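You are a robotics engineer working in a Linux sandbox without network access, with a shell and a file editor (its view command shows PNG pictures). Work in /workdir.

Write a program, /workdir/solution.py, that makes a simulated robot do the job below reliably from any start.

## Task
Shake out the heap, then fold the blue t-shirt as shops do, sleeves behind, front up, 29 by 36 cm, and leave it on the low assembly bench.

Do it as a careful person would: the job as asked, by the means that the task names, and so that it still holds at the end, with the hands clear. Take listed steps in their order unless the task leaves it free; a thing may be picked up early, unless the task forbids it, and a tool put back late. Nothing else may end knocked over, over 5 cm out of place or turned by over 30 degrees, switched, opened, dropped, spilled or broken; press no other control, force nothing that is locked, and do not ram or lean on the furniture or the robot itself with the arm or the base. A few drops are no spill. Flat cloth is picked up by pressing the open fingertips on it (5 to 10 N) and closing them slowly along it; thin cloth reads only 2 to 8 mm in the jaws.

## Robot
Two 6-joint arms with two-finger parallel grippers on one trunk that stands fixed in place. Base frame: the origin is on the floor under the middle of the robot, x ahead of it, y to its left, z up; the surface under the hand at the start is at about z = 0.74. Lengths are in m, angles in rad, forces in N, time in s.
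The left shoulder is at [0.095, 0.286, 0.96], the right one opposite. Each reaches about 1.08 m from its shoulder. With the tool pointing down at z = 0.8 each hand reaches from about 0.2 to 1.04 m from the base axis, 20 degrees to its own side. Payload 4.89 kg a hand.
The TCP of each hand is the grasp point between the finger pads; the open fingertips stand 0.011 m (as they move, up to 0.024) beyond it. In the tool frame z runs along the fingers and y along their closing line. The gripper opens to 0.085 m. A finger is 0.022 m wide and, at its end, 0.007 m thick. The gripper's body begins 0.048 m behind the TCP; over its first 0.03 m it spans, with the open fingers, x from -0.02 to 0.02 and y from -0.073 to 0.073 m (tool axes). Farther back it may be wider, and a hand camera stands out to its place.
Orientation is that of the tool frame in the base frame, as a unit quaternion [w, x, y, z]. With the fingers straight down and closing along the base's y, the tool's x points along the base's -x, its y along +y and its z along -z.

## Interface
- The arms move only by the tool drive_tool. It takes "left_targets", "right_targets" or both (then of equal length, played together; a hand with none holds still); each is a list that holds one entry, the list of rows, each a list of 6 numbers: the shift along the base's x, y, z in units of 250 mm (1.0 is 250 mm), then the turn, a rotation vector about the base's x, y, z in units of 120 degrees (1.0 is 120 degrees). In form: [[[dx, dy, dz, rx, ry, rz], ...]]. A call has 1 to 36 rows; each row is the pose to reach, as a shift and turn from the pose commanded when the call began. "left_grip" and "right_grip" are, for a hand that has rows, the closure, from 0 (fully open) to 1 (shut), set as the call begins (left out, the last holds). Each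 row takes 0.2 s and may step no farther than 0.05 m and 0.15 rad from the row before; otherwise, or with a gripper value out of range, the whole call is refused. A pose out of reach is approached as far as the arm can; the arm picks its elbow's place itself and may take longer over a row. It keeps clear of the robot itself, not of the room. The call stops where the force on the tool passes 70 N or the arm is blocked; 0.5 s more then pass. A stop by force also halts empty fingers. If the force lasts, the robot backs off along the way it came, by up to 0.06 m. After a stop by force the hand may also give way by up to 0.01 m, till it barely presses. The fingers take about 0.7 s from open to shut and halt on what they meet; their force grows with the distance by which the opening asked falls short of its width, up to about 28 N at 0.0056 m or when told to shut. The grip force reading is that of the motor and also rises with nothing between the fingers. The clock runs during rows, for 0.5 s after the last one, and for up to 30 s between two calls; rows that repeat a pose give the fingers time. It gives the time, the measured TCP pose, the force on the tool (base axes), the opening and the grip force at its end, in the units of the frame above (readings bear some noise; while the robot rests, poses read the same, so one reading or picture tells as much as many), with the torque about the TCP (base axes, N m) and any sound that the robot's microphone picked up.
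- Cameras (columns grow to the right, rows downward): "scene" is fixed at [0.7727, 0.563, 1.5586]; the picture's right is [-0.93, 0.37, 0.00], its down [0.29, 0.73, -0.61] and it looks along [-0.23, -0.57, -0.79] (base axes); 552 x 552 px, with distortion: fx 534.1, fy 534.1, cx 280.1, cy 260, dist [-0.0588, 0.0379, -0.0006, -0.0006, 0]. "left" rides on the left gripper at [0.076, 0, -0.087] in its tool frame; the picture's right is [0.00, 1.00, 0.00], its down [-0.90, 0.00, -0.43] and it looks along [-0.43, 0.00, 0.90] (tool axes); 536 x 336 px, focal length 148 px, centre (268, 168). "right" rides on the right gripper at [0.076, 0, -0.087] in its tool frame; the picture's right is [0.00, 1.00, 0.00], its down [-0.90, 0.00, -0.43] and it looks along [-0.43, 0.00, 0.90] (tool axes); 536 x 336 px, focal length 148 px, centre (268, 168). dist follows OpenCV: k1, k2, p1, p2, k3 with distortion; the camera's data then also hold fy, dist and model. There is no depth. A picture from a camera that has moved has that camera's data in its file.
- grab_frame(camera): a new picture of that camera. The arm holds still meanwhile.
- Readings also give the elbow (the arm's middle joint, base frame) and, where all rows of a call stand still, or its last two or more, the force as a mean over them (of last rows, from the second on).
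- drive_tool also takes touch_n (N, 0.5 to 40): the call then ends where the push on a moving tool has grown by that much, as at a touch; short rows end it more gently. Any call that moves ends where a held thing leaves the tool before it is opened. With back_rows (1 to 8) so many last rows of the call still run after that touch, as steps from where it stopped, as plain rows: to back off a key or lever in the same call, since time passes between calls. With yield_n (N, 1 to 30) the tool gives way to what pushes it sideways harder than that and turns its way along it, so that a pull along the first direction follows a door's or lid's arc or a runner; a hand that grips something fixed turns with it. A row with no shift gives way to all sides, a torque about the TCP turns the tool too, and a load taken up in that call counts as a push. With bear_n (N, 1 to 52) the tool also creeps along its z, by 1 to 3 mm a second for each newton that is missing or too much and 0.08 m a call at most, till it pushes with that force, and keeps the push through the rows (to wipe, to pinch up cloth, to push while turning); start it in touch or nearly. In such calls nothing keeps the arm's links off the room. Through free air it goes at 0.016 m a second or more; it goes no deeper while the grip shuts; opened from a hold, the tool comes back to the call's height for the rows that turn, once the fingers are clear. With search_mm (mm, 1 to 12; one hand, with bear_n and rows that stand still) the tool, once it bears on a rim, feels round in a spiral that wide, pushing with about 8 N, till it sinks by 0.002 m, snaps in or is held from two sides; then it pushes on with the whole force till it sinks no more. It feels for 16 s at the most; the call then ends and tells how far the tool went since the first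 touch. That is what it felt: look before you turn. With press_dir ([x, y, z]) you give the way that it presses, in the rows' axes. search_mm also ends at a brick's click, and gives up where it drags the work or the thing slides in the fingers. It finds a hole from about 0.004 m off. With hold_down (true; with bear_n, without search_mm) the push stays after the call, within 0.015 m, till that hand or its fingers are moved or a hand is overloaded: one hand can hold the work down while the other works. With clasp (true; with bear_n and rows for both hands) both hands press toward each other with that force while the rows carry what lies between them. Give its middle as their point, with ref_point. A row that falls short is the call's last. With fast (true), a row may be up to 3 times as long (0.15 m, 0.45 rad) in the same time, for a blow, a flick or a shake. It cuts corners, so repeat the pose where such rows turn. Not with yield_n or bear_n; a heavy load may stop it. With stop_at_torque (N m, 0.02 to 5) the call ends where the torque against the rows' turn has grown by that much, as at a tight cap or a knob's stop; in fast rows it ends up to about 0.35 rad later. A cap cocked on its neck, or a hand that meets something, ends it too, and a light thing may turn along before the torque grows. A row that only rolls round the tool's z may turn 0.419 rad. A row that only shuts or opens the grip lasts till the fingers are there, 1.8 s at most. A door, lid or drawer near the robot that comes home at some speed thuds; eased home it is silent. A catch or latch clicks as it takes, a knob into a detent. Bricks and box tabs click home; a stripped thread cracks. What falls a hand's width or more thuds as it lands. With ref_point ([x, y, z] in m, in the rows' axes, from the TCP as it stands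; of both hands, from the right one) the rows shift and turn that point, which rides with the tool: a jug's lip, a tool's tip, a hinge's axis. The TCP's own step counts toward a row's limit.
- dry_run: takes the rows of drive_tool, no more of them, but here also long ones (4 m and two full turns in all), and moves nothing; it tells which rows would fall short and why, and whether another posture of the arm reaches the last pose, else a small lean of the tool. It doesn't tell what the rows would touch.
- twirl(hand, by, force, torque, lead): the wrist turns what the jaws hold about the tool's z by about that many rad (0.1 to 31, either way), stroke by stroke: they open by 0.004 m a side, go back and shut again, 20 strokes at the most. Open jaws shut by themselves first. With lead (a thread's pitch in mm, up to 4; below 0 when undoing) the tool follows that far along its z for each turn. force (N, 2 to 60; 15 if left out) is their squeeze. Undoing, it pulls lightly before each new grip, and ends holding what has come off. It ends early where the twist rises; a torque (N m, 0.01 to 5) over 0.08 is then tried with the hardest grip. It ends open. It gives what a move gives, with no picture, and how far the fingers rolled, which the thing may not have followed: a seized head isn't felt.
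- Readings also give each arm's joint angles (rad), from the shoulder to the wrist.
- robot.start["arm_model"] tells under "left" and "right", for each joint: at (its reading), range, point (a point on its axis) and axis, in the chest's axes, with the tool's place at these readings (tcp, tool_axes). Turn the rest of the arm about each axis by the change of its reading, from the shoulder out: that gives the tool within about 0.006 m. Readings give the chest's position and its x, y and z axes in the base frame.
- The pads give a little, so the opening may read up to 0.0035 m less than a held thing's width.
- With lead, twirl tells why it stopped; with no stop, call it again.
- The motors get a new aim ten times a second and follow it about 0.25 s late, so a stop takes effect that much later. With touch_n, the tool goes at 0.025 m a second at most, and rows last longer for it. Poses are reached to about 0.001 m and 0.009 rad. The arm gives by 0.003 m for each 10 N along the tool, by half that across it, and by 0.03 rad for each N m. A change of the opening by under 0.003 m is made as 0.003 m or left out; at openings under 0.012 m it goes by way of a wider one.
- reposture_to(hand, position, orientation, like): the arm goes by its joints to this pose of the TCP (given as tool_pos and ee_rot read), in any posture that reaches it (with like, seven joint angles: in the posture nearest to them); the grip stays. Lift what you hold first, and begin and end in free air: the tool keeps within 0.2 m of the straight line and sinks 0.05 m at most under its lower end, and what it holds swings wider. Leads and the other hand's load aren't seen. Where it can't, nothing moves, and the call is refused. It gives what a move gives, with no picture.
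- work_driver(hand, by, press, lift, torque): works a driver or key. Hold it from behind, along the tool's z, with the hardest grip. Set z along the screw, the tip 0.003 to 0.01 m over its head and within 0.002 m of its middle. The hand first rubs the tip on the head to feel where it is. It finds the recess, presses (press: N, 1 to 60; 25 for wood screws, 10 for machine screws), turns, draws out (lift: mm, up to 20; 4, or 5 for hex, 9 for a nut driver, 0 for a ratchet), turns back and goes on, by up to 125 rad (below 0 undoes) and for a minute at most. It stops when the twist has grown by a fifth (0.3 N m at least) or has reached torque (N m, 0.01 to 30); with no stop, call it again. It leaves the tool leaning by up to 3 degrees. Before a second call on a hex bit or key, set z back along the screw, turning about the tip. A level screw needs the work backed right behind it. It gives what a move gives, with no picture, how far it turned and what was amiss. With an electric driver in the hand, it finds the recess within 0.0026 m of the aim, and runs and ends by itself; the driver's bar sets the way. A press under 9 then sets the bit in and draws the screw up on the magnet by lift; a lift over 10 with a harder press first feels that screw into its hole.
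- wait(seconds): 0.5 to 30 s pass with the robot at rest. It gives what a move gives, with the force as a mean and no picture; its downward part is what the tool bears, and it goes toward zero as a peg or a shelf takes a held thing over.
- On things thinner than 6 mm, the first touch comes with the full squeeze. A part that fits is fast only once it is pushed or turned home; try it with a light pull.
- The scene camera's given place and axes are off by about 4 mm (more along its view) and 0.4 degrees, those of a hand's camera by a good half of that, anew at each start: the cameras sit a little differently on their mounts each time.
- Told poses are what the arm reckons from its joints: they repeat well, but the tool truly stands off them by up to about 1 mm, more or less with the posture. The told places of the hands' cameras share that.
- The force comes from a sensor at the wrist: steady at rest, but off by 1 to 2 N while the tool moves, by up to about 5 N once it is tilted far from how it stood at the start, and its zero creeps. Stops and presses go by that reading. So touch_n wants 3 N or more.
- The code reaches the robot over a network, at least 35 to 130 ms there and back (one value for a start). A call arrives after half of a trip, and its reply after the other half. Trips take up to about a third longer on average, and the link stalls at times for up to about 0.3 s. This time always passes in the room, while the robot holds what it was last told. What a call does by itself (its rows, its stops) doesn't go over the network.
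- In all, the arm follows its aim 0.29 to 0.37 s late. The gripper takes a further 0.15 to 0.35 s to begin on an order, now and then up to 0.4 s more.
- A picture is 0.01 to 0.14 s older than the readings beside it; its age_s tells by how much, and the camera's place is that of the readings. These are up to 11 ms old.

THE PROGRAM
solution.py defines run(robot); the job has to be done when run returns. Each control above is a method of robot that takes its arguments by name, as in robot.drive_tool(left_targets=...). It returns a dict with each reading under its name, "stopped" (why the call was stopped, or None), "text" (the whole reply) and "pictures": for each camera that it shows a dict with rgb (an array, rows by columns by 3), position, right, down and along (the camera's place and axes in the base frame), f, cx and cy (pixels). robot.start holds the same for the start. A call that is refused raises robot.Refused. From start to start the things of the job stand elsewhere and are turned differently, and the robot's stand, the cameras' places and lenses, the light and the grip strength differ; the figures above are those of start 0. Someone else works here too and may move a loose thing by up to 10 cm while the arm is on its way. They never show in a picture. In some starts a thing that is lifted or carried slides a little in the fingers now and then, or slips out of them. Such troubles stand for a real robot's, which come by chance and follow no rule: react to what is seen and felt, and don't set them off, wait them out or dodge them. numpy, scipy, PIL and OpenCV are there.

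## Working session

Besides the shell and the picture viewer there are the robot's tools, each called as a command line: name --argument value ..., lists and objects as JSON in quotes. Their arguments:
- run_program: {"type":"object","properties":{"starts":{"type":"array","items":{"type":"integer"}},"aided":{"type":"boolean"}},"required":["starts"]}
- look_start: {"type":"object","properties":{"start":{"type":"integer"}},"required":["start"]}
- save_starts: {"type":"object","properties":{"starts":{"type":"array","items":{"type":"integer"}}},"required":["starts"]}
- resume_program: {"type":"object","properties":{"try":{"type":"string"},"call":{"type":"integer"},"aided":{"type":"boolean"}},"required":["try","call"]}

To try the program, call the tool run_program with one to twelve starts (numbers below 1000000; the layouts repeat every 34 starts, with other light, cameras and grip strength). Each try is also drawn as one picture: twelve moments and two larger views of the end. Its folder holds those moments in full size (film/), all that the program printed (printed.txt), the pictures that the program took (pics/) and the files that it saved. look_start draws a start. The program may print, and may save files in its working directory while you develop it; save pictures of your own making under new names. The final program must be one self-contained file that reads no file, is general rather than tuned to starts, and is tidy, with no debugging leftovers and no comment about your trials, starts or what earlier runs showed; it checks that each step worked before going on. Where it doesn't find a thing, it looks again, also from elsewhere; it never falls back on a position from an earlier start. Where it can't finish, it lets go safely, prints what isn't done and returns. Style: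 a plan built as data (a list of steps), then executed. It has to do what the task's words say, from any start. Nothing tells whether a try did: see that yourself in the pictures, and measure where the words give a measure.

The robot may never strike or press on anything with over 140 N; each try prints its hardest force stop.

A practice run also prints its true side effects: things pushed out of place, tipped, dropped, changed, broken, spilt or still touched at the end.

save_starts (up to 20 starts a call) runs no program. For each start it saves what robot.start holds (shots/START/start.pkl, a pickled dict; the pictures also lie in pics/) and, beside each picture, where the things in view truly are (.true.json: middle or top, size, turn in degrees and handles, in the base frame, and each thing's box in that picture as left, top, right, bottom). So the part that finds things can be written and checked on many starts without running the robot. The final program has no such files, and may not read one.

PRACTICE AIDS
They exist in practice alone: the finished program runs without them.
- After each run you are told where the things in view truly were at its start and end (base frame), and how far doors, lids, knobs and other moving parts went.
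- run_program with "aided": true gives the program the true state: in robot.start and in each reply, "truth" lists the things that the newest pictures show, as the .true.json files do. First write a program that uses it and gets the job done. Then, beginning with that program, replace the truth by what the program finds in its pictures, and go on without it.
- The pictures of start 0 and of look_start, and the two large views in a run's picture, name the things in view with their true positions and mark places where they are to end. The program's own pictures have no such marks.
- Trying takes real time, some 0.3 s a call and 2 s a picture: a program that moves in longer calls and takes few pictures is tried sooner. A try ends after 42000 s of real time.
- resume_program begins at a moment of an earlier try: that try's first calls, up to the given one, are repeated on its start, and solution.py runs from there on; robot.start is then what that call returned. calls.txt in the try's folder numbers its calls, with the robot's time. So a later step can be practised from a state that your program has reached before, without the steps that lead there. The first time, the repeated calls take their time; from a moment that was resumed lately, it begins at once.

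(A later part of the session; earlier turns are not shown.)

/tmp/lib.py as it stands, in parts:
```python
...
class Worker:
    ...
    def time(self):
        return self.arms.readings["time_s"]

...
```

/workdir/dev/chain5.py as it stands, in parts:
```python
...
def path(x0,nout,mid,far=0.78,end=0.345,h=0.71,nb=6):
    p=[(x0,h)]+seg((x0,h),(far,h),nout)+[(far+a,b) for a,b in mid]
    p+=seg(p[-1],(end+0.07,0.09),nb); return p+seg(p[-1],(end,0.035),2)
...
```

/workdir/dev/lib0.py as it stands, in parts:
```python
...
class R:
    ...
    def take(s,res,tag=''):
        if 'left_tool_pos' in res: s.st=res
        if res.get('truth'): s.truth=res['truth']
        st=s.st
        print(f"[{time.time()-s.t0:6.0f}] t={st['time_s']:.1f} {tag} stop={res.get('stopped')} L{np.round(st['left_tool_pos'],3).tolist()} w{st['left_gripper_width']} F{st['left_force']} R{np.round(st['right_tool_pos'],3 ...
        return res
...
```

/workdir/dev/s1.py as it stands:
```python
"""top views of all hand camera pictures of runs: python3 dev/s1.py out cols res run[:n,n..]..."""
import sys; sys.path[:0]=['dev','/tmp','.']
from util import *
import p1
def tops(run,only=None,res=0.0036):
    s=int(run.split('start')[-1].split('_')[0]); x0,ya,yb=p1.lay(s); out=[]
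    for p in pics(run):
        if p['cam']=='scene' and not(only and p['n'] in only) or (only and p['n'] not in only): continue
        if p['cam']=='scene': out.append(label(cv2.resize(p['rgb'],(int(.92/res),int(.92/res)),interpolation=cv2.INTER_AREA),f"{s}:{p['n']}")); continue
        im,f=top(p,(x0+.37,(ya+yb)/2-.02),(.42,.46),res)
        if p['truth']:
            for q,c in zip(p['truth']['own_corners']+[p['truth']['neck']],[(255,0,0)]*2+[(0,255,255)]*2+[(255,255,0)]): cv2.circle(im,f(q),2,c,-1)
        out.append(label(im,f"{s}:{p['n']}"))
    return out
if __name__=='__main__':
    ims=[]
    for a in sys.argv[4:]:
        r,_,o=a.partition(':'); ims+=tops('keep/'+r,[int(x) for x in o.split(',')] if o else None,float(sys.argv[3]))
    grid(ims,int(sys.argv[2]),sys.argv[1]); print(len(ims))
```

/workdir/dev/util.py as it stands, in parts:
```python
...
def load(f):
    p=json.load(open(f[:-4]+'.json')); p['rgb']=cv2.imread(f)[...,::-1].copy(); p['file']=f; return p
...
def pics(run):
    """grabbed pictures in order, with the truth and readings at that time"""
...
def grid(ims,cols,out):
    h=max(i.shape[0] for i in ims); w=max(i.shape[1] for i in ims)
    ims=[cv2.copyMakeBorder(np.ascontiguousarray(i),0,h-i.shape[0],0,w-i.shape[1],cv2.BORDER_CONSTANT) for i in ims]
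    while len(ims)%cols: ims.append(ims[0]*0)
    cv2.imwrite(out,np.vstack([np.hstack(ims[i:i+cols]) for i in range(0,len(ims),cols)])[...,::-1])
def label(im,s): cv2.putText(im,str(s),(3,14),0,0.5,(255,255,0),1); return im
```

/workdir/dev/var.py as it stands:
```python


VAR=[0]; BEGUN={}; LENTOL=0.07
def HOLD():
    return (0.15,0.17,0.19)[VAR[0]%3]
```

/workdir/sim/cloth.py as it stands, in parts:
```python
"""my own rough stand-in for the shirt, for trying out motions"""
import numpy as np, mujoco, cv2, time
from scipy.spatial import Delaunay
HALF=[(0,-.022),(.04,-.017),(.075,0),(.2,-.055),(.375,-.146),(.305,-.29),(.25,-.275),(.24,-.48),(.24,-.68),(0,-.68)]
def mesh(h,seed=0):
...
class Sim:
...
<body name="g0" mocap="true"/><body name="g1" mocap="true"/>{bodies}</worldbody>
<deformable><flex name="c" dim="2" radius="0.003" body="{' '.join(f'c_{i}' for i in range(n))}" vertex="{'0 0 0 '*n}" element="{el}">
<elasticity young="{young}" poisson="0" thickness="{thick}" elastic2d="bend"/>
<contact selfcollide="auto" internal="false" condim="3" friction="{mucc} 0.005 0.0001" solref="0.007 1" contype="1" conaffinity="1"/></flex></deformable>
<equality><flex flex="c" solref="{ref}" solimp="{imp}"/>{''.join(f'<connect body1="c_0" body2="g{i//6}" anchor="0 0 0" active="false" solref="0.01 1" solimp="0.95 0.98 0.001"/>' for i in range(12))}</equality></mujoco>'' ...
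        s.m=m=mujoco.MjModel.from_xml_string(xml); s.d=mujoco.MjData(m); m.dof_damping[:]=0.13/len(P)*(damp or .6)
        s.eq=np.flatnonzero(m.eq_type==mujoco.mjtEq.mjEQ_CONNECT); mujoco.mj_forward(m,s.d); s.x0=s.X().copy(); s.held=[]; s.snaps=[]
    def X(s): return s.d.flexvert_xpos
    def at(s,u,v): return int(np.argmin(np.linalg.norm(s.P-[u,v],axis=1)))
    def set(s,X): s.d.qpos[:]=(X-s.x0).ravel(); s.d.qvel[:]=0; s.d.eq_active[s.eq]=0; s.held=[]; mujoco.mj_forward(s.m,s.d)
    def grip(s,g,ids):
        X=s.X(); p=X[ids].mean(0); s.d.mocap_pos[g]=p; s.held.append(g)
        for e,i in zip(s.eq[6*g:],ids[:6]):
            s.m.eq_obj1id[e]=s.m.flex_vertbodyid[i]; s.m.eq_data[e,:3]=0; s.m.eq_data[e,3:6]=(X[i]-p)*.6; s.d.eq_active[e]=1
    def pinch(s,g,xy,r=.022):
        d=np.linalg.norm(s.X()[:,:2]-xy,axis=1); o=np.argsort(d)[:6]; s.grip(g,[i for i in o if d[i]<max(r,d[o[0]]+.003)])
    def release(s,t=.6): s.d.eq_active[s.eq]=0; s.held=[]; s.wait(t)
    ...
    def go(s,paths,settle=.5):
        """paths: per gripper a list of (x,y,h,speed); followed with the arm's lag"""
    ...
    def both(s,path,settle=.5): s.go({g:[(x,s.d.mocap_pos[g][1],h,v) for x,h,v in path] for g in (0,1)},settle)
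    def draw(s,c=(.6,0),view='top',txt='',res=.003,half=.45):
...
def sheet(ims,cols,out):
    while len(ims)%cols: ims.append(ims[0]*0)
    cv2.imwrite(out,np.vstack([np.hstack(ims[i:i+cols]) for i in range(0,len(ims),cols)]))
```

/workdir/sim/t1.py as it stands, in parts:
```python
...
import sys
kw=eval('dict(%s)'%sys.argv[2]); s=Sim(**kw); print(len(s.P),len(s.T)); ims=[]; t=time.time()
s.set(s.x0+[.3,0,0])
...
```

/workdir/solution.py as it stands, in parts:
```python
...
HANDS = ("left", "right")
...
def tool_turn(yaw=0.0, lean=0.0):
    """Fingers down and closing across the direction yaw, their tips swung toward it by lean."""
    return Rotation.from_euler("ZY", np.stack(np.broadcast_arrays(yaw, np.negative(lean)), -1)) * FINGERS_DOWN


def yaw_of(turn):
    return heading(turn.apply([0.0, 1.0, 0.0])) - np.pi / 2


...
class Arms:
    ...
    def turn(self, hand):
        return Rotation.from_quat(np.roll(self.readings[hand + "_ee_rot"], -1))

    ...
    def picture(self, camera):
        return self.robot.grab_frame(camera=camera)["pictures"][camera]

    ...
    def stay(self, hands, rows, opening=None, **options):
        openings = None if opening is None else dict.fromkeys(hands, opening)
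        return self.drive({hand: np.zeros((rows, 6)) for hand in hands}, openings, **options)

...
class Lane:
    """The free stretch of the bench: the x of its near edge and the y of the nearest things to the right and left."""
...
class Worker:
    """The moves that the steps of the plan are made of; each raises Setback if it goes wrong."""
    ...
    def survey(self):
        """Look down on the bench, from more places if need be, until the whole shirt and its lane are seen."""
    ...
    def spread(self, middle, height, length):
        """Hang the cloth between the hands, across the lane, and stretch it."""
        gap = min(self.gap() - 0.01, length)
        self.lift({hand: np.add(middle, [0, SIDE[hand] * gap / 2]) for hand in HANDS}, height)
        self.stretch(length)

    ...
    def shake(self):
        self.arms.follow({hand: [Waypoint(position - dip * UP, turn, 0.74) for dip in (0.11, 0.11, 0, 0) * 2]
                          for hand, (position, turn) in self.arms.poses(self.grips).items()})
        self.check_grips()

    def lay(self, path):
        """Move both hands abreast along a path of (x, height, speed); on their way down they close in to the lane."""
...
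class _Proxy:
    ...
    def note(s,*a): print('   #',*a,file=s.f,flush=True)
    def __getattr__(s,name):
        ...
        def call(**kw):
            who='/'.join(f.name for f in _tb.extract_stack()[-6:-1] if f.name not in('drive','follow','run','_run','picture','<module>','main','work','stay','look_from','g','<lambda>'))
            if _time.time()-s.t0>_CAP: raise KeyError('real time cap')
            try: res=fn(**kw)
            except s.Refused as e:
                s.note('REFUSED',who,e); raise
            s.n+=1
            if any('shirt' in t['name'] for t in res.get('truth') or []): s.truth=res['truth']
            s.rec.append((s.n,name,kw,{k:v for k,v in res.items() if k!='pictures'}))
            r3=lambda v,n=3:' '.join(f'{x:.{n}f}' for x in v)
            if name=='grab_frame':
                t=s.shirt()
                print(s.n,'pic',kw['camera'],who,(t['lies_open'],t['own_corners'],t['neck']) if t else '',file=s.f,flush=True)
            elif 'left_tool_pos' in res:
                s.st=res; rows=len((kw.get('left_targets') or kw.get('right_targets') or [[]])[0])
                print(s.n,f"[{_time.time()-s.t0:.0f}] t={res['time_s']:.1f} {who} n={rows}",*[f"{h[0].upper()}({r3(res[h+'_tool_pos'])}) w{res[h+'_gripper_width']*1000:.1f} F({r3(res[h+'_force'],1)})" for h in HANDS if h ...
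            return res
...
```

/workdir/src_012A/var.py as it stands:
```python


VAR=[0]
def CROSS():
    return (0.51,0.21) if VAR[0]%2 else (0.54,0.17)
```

View /workdir/v/a.png

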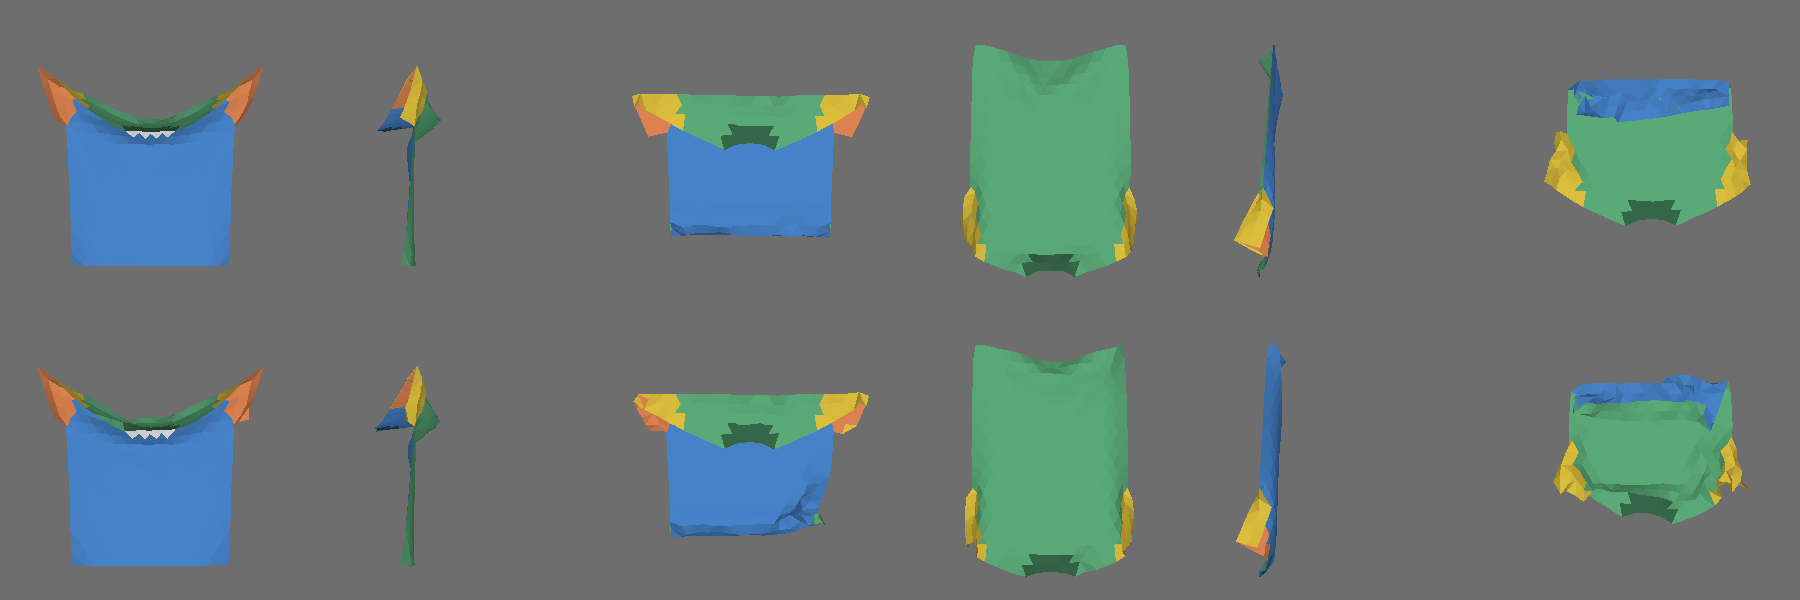

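```bash
cd /workdir/sim; python3 - <<'E'
s=open('cloth.py').read()
a=s.index("<deformable>"); b=s.index("<equality>")
s=s[:a]+'''<deformable><flex name="c" dim="2" radius="0.001" body="{' '.join(f'c_{i}' for i in range(n))}" vertex="{'0 0 0 '*n}" element="{el}">
<elasticity young="{young}" poisson="0" thickness="{thick}" elastic2d="bend"/>
<contact selfcollide="none" internal="false" contype="0" conaffinity="0"/></flex>{patches}</deformable>
'''+s[b:]
s=s.replace("        xml=f","""        key=np.floor(P[T].mean(1)/[.125,.115]).astype(int)@[100,1]; patches=''
        for k in np.unique(key):
            ids,loc=np.unique(T[key==k],return_inverse=True)
            patches+=f'<flex name="p{k}" dim="2" radius="{rad}" body="{" ".join(f"c_{i}" for i in ids)}" vertex="{"0 0 0 "*len(ids)}" element="{" ".join(map(str,loc.ravel()))}"><contact selfcollide="auto" internal="false" condim="3" friction="{mucc} 0.005 0.0001" solref="0.007 1" solimp="0.95 0.99 0.001" contype="1" conaffinity="1"/></flex>'
        xml=f""",1).replace("it=50):","it=50,rad=.0025):").replace("def X(s): return s.d.flexvert_xpos","def X(s): return s.d.flexvert_xpos[:len(s.P)]")
open('cloth.py','w').write(s)
E
python3 --version
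cat > t2.py <<'E'
from cloth import *
import sys
ims=[]
for a in sys.argv[2:]:
  kw=eval('dict(%s)'%a); s=Sim(**kw); t=time.time()
  M=[s.at(-.23,-.67),s.at(.23,-.67),s.at(-.365,-.15),s.at(.365,-.15),s.at(0,-.025)]
  def rep(tag): X=s.X()[M]; print(a,tag,'hem w %.2f z %.2f | sleeve w %.2f z %.2f x %.2f | neck z %.2f x %.2f'%(X[0,1]-X[1,1],X[:2,2].mean(),X[2,1]-X[3,1],X[2:4,2].mean(),X[2:4,0].mean(),X[4,2],X[4,0]))
  s.set(s.x0+[.3,0,0])
  s.grip(0,[s.at(-.35,-.16)]); s.grip(1,[s.at(.35,-.16)])
  s.go({0:[(.6,.33,.15,.4),(.3,.34,.66,.5)],1:[(.6,-.33,.15,.4),(.3,-.34,.66,.5)]},1.5); rep('SS'); ims+=[s.draw(view='front',txt=a)]
  s.both([(.38,.55,.35),(.8,.13,.35),(.8,.05,.3)]); s.release(); ims.append(s.draw())
  s.grip(0,[s.at(-.225,-.665),s.at(-.21,-.68)]); s.grip(1,[s.at(.225,-.665),s.at(.21,-.68)])
  s.go({0:[(.35,.21,.15,.35),(.37,.215,.72,.5)],1:[(.35,-.21,.15,.35),(.37,-.215,.72,.5)]},2); rep('HH'); ims+=[s.draw(view='front'),s.draw(view='side')]
  s.both([(.4,.69,.3),(.63,.53,.3),(.735,.43,.35),(.755,.05,.3)]); s.release(); ims.append(s.draw())
  s.set(s.x0+[.0,0,0]); s.grip(0,[s.at(-.15,-.05),s.at(-.15,-.07)]); s.grip(1,[s.at(.15,-.05),s.at(.15,-.07)])
  s.go({0:[(.4,.15,.69,.5)],1:[(.4,-.15,.69,.5)]},2); rep('hold.15'); ims+=[s.draw(view='front')]
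  print(time.time()-t,s.d.time)
sheet(ims,6,sys.argv[1])
E
(timeout 550 python3 t2.py ../v/s1.png "young=3e4" "young=1e5" & timeout 550 python3 t2.py ../v/s2.png "young=3e5" "young=3e4,imp='.5 .8 .003',ref='.02 1'"; wait) 2>&1 | tail -30; python3 -c "
import cv2,numpy as np; cv2.imwrite('../v/a.png',np.vstack([cv2.imread('../v/s1.png'),cv2.imread('../v/s2.png')]))"
```

```text
Python 3.13.15
WARNING: flex 'p99' is not rigid and has no equality constraints or passive forces
Element name 'p99', id 27, line 6

WARNING: flex 'p197' is not rigid and has no equality constraints or passive forces
Element name 'p197', id 28, line 6

WARNING: flex 'p198' is not rigid and has no equality constraints or passive forces
Element name 'p198', id 29, line 6

WARNING: flex 'p199' is not rigid and has no equality constraints or passive forces
Element name 'p199', id 30, line 6

WARNING: Nan, Inf or huge value in QACC at DOF 23. The simulation is unstable. Time = 0.8010.

young=3e4 SS hem w 0.47 z 0.08 | sleeve w 0.70 z 0.59 x 0.31 | neck z 0.47 x 0.25
young=3e4 HH hem w 0.46 z 0.69 | sleeve w 0.50 z 0.09 x 0.35 | neck z 0.02 x 0.34
young=3e4 hold.15 hem w 0.48 z 0.04 | sleeve w 0.40 z 0.44 x 0.46 | neck z 0.62 x 0.43
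16.75564742088318 18.58200000000059
young=1e5 SS hem w 0.48 z 0.00 | sleeve w 0.75 z 0.00 x 0.53 | neck z 0.00 x 0.66
young=1e5 HH hem w 0.46 z 0.69 | sleeve w 0.56 z 0.12 x 0.22 | neck z 0.02 x 0.35
young=1e5 hold.15 hem w 0.43 z 0.04 | sleeve w 0.33 z 0.45 x 0.50 | neck z 0.62 x 0.43
14.849547624588013 18.57300000000059
young=3e5 SS hem w 0.48 z 0.00 | sleeve w 0.75 z 0.00 x 0.53 | neck z 0.00 x 0.66
young=3e5 HH hem w 0.46 z 0.69 | sleeve w 0.60 z 0.10 x 0.31 | neck z 0.02 x 0.39
young=3e5 hold.15 hem w 0.46 z 0.04 | sleeve w 0.27 z 0.46 x 0.51 | neck z 0.63 x 0.43
14.520583391189575 18.459000000000586
young=3e4,imp='.5 .8 .003',ref='.02 1' SS hem w 0.48 z 0.00 | sleeve w 0.70 z 0.59 x 0.32 | neck z 0.30 x 0.33
young=3e4,imp='.5 .8 .003',ref='.02 1' HH hem w 0.45 z 0.70 | sleeve w 0.65 z 0.00 x 0.53 | neck z 0.00 x 0.58
young=3e4,imp='.5 .8 .003',ref='.02 1' hold.15 hem w 0.47 z 0.00 | sleeve w 0.30 z 0.40 x 0.50 | neck z 0.57 x 0.43
24.528343439102173 18.58200000000059
```

View /workdir/v/a.png

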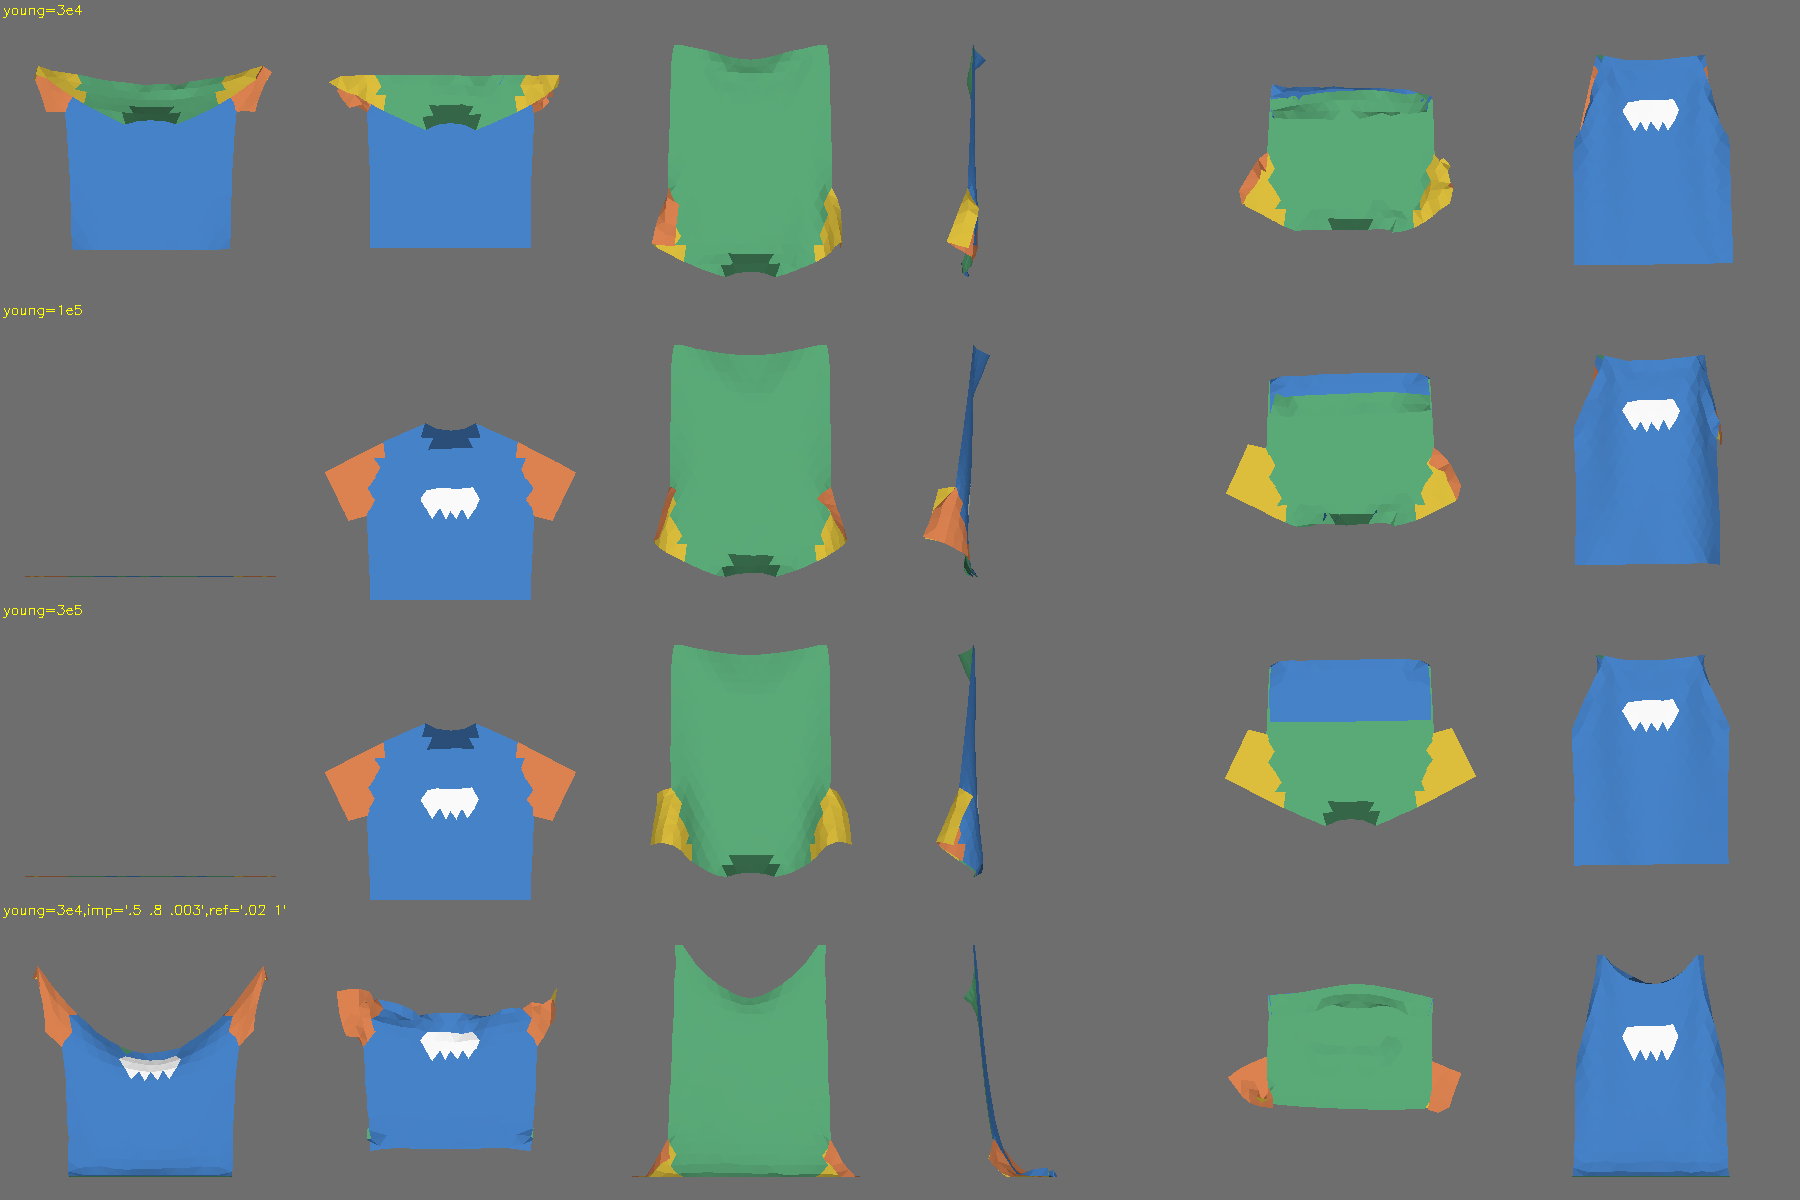

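```bash
cd /workdir/sim; python3 - <<'E'
s=open('cloth.py').read()
s=s.replace("    def pinch(s,g,xy","    def take(s,g,u,v,n=3): s.grip(g,list(np.argsort(np.linalg.norm(s.P-[u,v],axis=1))[:n]))\n    def pinch(s,g,xy")
s=s.replace("import numpy as np, mujoco, cv2, time","import numpy as np, mujoco, cv2, time\nmujoco.set_mju_user_warning(lambda m:None if 'rigid' in m else print('W',m[:70]))\nimport warnings; warnings.filterwarnings('ignore')")
s=s.replace('solref="0.01 1" solimp="0.95 0.98 0.001"','solref="0.008 1" solimp="0.97 0.98 0.001"').replace("(X[i]-p)*.6","(X[i]-p)")
open('cloth.py','w').write(s)
s=open('t2.py').read()
s=s.replace("s.grip(0,[s.at(-.35,-.16)]); s.grip(1,[s.at(.35,-.16)])","s.take(0,-.35,-.16); s.take(1,.35,-.16)")
s=s.replace("s.grip(0,[s.at(-.225,-.665),s.at(-.21,-.68)]); s.grip(1,[s.at(.225,-.665),s.at(.21,-.68)])","s.take(0,-.22,-.66); s.take(1,.22,-.66)")
s=s.replace("s.grip(0,[s.at(-.15,-.05),s.at(-.15,-.07)]); s.grip(1,[s.at(.15,-.05),s.at(.15,-.07)])","s.take(0,-.15,-.055); s.take(1,.15,-.055)")
s=s.replace(".215,.72",".222,.72")
open('t2.py','w').write(s)
E
B="imp='.985 .99 .001',ref='.006 1',dt=.002,it=100"
(timeout 550 python3 t2.py ../v/s1.png "young=2e4,$B" "young=6e4,$B" & timeout 550 python3 t2.py ../v/s2.png "young=2e4,h=.027,$B" "young=6e4,h=.027,$B"; wait) 2>&1 | grep -v -e '^$' -e Element -e rigid | sed "s/imp=.*it=100//" | tail -30; python3 -c "
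import cv2,numpy as np; cv2.imwrite('../v/a.png',np.vstack([cv2.imread('../v/s1.png'),cv2.imread('../v/s2.png')]))"
```

```text
young=2e4, SS hem w 0.48 z 0.11 | sleeve w 0.72 z 0.64 x 0.31 | neck z 0.56 x 0.43
young=2e4, HH hem w 0.47 z 0.70 | sleeve w 0.63 z 0.17 x 0.34 | neck z 0.06 x 0.39
young=2e4, hold.15 hem w 0.41 z 0.06 | sleeve w 0.41 z 0.47 x 0.41 | neck z 0.66 x 0.43
25.174137353897095 18.700000000000514
young=6e4, SS hem w 0.48 z 0.11 | sleeve w 0.72 z 0.64 x 0.31 | neck z 0.55 x 0.43
young=6e4, HH hem w 0.47 z 0.70 | sleeve w 0.59 z 0.16 x 0.33 | neck z 0.07 x 0.37
young=6e4, hold.15 hem w 0.45 z 0.06 | sleeve w 0.44 z 0.46 x 0.44 | neck z 0.66 x 0.43
21.77509570121765 18.700000000000514
young=2e4,h=.027, SS hem w 0.48 z 0.11 | sleeve w 0.72 z 0.62 x 0.31 | neck z 0.52 x 0.38
young=2e4,h=.027, HH hem w 0.46 z 0.68 | sleeve w 0.50 z 0.14 x 0.35 | neck z 0.06 x 0.40
young=2e4,h=.027, hold.15 hem w 0.48 z 0.05 | sleeve w 0.23 z 0.45 x 0.43 | neck z 0.65 x 0.44
44.40603947639465 18.700000000000514
young=6e4,h=.027, SS hem w 0.47 z 0.11 | sleeve w 0.72 z 0.62 x 0.31 | neck z 0.53 x 0.40
young=6e4,h=.027, HH hem w 0.48 z 0.68 | sleeve w 0.56 z 0.14 x 0.35 | neck z 0.06 x 0.41
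young=6e4,h=.027, hold.15 hem w 0.46 z 0.05 | sleeve w 0.25 z 0.45 x 0.42 | neck z 0.64 x 0.44
38.75801372528076 18.700000000000514
```

View /workdir/v/a.png

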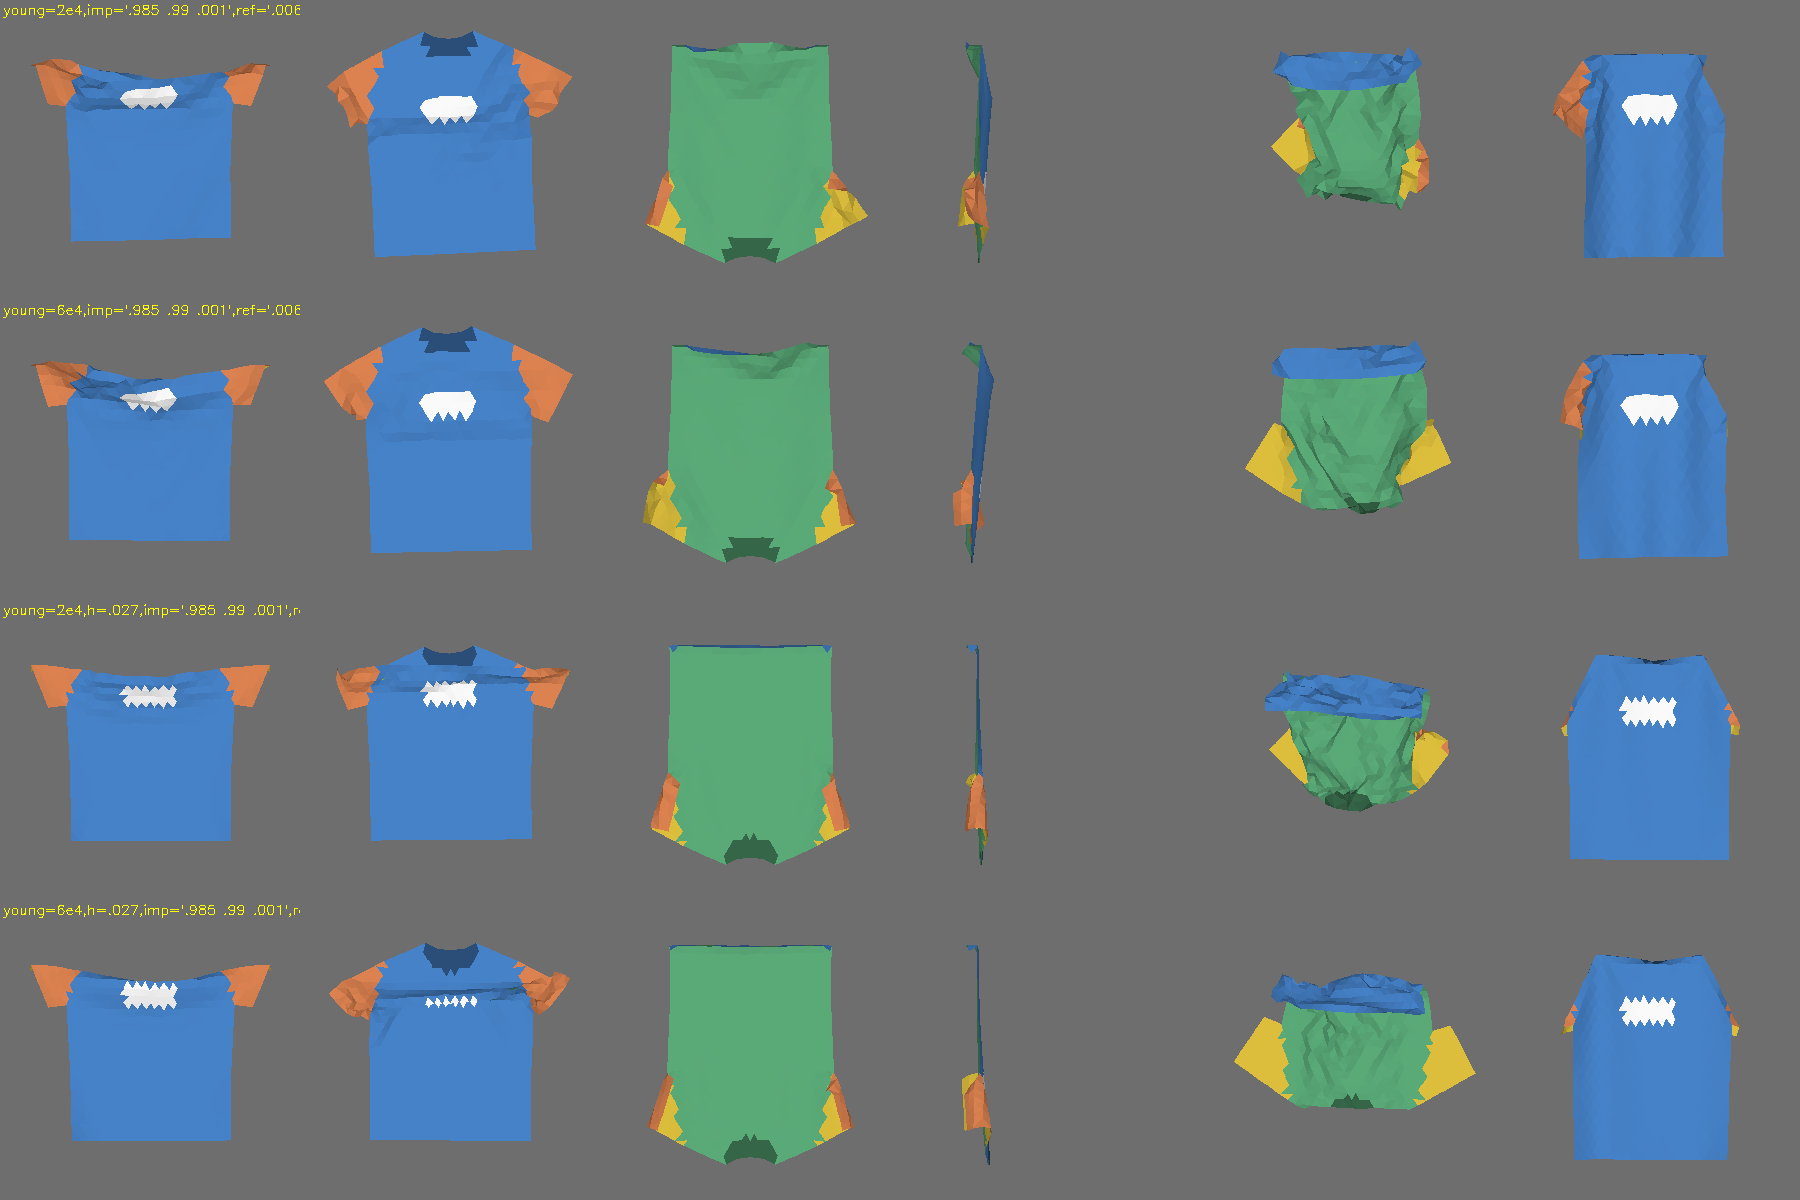

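```bash
cd /workdir; python3 - <<'E'
import sys; sys.path[:0]=['dev','/tmp','.']
from util import *
import s1,glob
ims=[]
for r in sorted(glob.glob('runs/0*')):
    if int(r[5:8])>10: continue
    try: P=[p for p in pics(r) if p['cam']=='left' and p['truth']]
    except Exception as e: print(r,'no',type(e)); continue
    ns=[]
    for i,p in enumerate(P):
        t=p['truth']; oc=np.array(t['own_corners']); hm=oc[:2].mean(0)
        if t['lies_open']>0.4 and np.linalg.norm(hm-t['neck'])>.36 and .36<np.linalg.norm(oc[0]-oc[1]) and np.linalg.norm(oc[2]-oc[3])<.62 and oc[:,2].max()<.8 and not(i and P[i-1]['n']==p['n']-2): ns.append(p['n'])
    print(r,ns)
    if ns: ims+=[label(i,'      '+' '*3+r[5:8]) for i in s1.tops(r,ns,0.004)]
grid(ims,8,'v/a.png')
E
```

```text
runs/003_start0 no <class 'FileNotFoundError'>
runs/004_start0 no <class 'FileNotFoundError'>
runs/004_start1 no <class 'FileNotFoundError'>
runs/004_start3 no <class 'FileNotFoundError'>
runs/004_start7 no <class 'FileNotFoundError'>
runs/005_start0 no <class 'IndexError'>
runs/005_start1 no <class 'IndexError'>
runs/005_start13 no <class 'IndexError'>
runs/005_start15 no <class 'IndexError'>
runs/005_start17 no <class 'IndexError'>
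runs/005_start18 no <class 'IndexError'>
runs/005_start21 no <class 'IndexError'>
runs/005_start22 no <class 'IndexError'>
runs/005_start23 no <class 'IndexError'>
runs/005_start32 no <class 'IndexError'>
runs/005_start4 no <class 'IndexError'>
runs/005_start9 no <class 'IndexError'>
runs/006_start13 no <class 'IndexError'>
runs/007_start0 no <class 'FileNotFoundError'>
runs/007_start1 no <class 'FileNotFoundError'>
runs/007_start3 no <class 'FileNotFoundError'>
runs/007_start4 no <class 'FileNotFoundError'>
runs/008_start13 no <class 'IndexError'>
runs/009_start13 no <class 'IndexError'>
runs/010_start10 no <class 'IndexError'>
runs/010_start20 no <class 'IndexError'>
runs/010_start29 no <class 'IndexError'>
runs/010_start30 no <class 'IndexError'>Traceback (most recent call last):
  File "<stdin>", line 15, in <module>
  File "/workdir/dev/util.py", line 30, in grid
    h=max(i.shape[0] for i in ims); w=max(i.shape[1] for i in ims)
ValueError: max() iterable argument is empty
```

View /workdir/v/a.png

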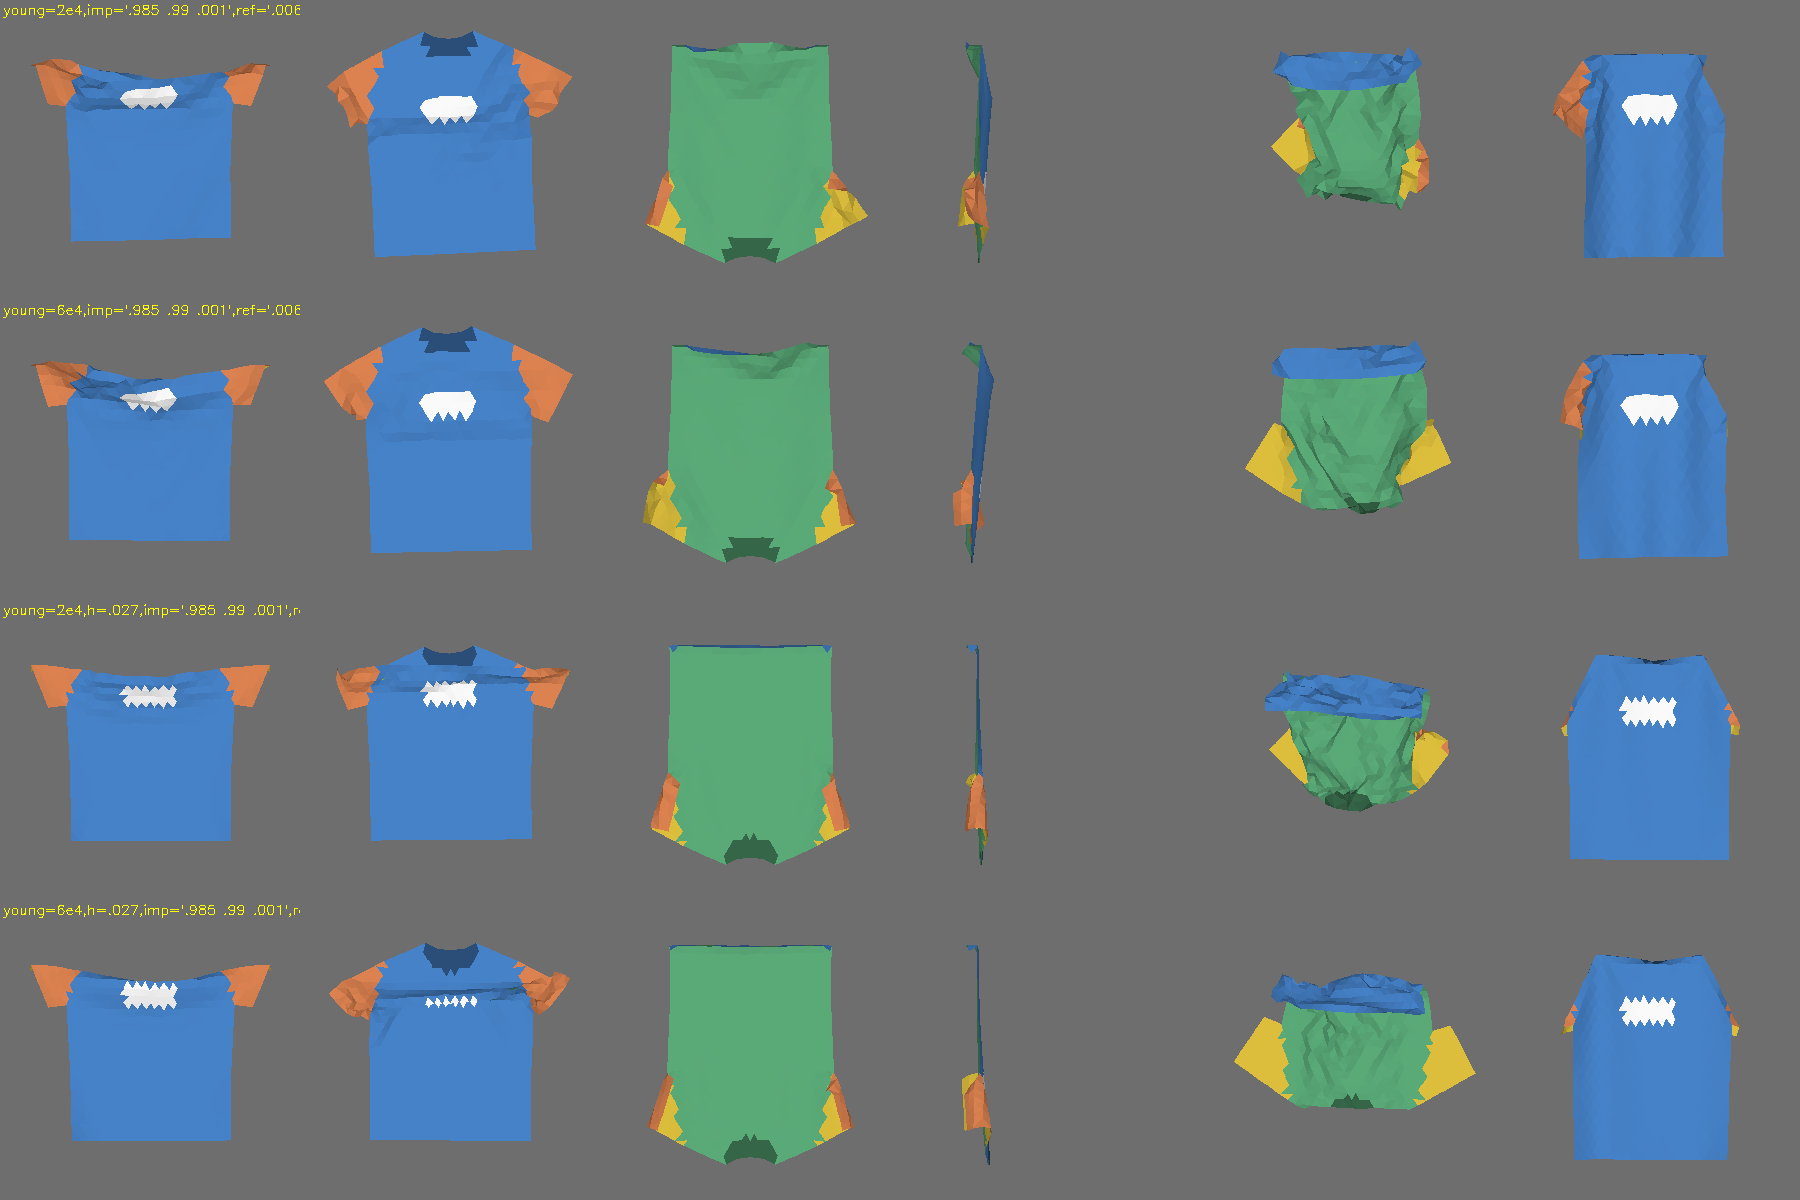

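```bash
cd /workdir; cat build.sh; sed -n 36,44p runs/012_start30/calls.txt | cut -c1-150; cat > dev/exp1.py <<'E'


def _run(robot):
    w=Worker(robot); w.lane=Lane(0.232,0.164,0.884); w.arms.right_bound=0.164
    w.grips={h:w.arms.turn(h) for h in HANDS}
    def pics(*cams):
        for c in cams: w.arms.picture(c)
    def land(tag,path,look=('left',)):
        note('LAND',tag); w.lay(path); pics(*look)
    w.spread((0.374,0.494),0.72,0.44); pics('scene')
    w.grips['left']=tool_turn(yaw_of(w.grips['left']),-0.25)
    land('orig a',[(0.404,0.69,0.3),(0.634,0.53,0.3)])
    land('orig b',[(0.735,0.43,0.35)])
    up=[(0.55,0.6,0.5),(0.374,0.72,0.5)]
    std=[(0.404,0.69,0.3),(0.634,0.53,0.3),(0.735,0.43,0.35)]
    land('again at once',up+std)
    w.lay(up); w.shake(); pics('scene'); land('shake',std)
    land('fast',[(0.55,0.6,0.5),(0.33,0.72,0.5),(0.33,0.72,0.5),(0.33,0.72,0.5),(0.47,0.69,0.74),(0.6,0.61,0.74),(0.735,0.46,0.74)])
    land('toward',[(0.62,0.72,0.4),(0.62,0.72,0.4),(0.62,0.72,0.4),(0.6,0.69,0.3),(0.4,0.53,0.3),(0.31,0.43,0.35)],('scene',))
    land('away after toward',[(0.374,0.72,0.4),(0.374,0.72,0.4),(0.374,0.72,0.4)]+std)
    land('wipe',[(0.62,0.72,0.4),(0.6,0.69,0.3),(0.31,0.62,0.4),(0.31,0.64,0.4),(0.62,0.58,0.4),(0.735,0.45,0.35)])
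    w.lay(up); w.arms.stay(HANDS,8); pics('scene'); land('rest, slow',[(x,h,0.15) for x,h,_ in std])
    w.lay([(0.755,0.05,0.3)]); w.release(); w.survey()
E
sh build.sh; cat dev/exp1.py >> solution.py; python3 - <<'E'
import sys; sys.path[:0]=['/tmp','dev']
import mock1, lib as S, numpy as np
src=open('dev/exp1.py').read().replace('w.survey()','pass')
m=mock1.M(30); m.st['left_tool_pos']=[.324,.74,.767]; m.st['right_tool_pos']=[.317,.325,.768]
from scipy.spatial.transform import Rotation as R
import pickle
st=pickle.load(open('keep/012_start30/rec.pkl','rb'))[39][3]; m.st.update({k:v for k,v in st.items() if k[:4] in('left','righ')}); m.start=m.st
S.note=lambda *a:(print(*a,round(m.st['time_s'],1)),setattr(m,'tag',a[-1])); exec(src,S.__dict__); S._run(m); print(m.st['time_s']); print('\n'.join(m.bad))
E
```

```text
cd /workdir; cat src/*.py dev/var.py > /tmp/lib.py; cat src/*.py dev/var.py dev/proxy.py > solution.py; python3 -c "import solution"
36 83.2 s grab_frame
37 87.2 s drive_tool
38 88.5 s drive_tool
39 91.9 s drive_tool
40 94.8 s drive_tool
41 96.2 s drive_tool
42 97.4 s drive_tool
43 97.5 s grab_frame
44 101.3 s drive_tool
LAND orig a 4.3
LAND orig b 6.2
LAND again at once 7.5
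LAND shake 15.4
LAND fast 17.9
LAND toward 21.2
LAND away after toward 24.7
LAND wipe 28.4
LAND rest, slow 36.7
45.099999999999994
```

resume_program --try "012_start30" --call 39 --aided true

```text
start 30: the program crashed; ended at 92 s after 0 calls; force stops 0; side effects: work tee is still touched; picture: runs/013_start30/film.png
truly, at the start (base frame, m): low assembly bench top [0.635, 0.43, 0.74], turned -90.0 degrees; blue work t-shirt middle [0.493, 0.322, 0.785], its own corners (two of the hem, then the upper outer ends) [[0.594, 0.277, 0.742], [0.559, 0.298, 0.742], [0.591, 0.425, 0.755], [0.58, 0.367, 0.742]], the middle of its top edge [0.426, 0.341, 0.807], 12% lying open; white laundry tote middle [0.736, -0.007, 0.777], turned 153.0 degrees; red plug middle [0.524, 0.888, 0.747], turned -90.0 degrees
truly, at the end (base frame, m): low assembly bench top [0.635, 0.43, 0.74], turned -90.0 degrees; blue work t-shirt middle [0.6, 0.522, 0.748], its own corners (two of the hem, then the upper outer ends) [[0.303, 0.742, 0.743], [0.316, 0.318, 0.743], [0.747, 0.223, 0.759], [0.763, 0.825, 0.757]], the middle of its top edge [0.599, 0.529, 0.746], 67% lying open; red plug middle [0.524, 0.888, 0.747], turned -90.0 degrees; red plug middle [0.524, 0.912, 0.747], turned -90.0 degrees; yellow plug middle [0.524, 0.935, 0.747], turned -90.0 degrees; yellow plug middle [0.524, 0.959, 0.747], turned -90.0 degrees; green plug middle [0.524, 0.982, 0.747], turned -90.0 degrees; green plug middle [0.524, 1.006, 0.747], turned -90.0 degrees; blue plug middle [0.524, 1.029, 0.747], turned -90.0 degrees; blue plug middle [0.524, 1.053, 0.747], turned -90.0 degrees; red lead middle [0.681, 0.901, 0.743]; yellow lead middle [0.681, 0.948, 0.743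]; green lead middle [0.681, 0.995, 0.743]
Traceback (most recent call last):
  File "solution.py", line 872, in run
    VAR[0]=int(robot.start['pictures']['scene']['f']*10); note('VAR',VAR[0]%12)
               ~~~~~~~~~~~~~~~~~~~~~~~^^^^^^^^^
KeyError: 'scene'
```

```bash
cd /workdir; sed -i "s/    VAR\[0\]=int(robot.start\['pictures'\]\['scene'\]\['f'\]\*10); note/    VAR[0]=int(robot.start['pictures'].get('scene',{'f':0.2})['f']*10); note/" dev/proxy.py; sh build.sh; cat dev/exp1.py >> solution.py; grep -n "VAR\[0\]=" solution.py
```

```text
872:    VAR[0]=int(robot.start['pictures'].get('scene',{'f':0.2})['f']*10); note('VAR',VAR[0]%12)
```

resume_program --try "012_start30" --call 39 --aided true

```text
start 30: the program ran to its end; ended at 150 s after 45 calls; force stops 0; side effects: none; picture: runs/014_start30/film.png
truly, at the start (base frame, m): low assembly bench top [0.635, 0.43, 0.74], turned -90.0 degrees; blue work t-shirt middle [0.493, 0.322, 0.785], its own corners (two of the hem, then the upper outer ends) [[0.594, 0.277, 0.742], [0.559, 0.298, 0.742], [0.591, 0.425, 0.755], [0.58, 0.367, 0.742]], the middle of its top edge [0.426, 0.341, 0.807], 12% lying open; white laundry tote middle [0.736, -0.007, 0.777], turned 153.0 degrees; red plug middle [0.524, 0.888, 0.747], turned -90.0 degrees
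truly, at the end (base frame, m): low assembly bench top [0.635, 0.43, 0.74], turned -90.0 degrees; blue work t-shirt middle [0.698, 0.477, 0.755], its own corners (two of the hem, then the upper outer ends) [[0.732, 0.704, 0.751], [0.771, 0.274, 0.775], [0.664, 0.247, 0.741], [0.58, 0.748, 0.76]], the middle of its top edge [0.459, 0.459, 0.742], 46% lying open
```

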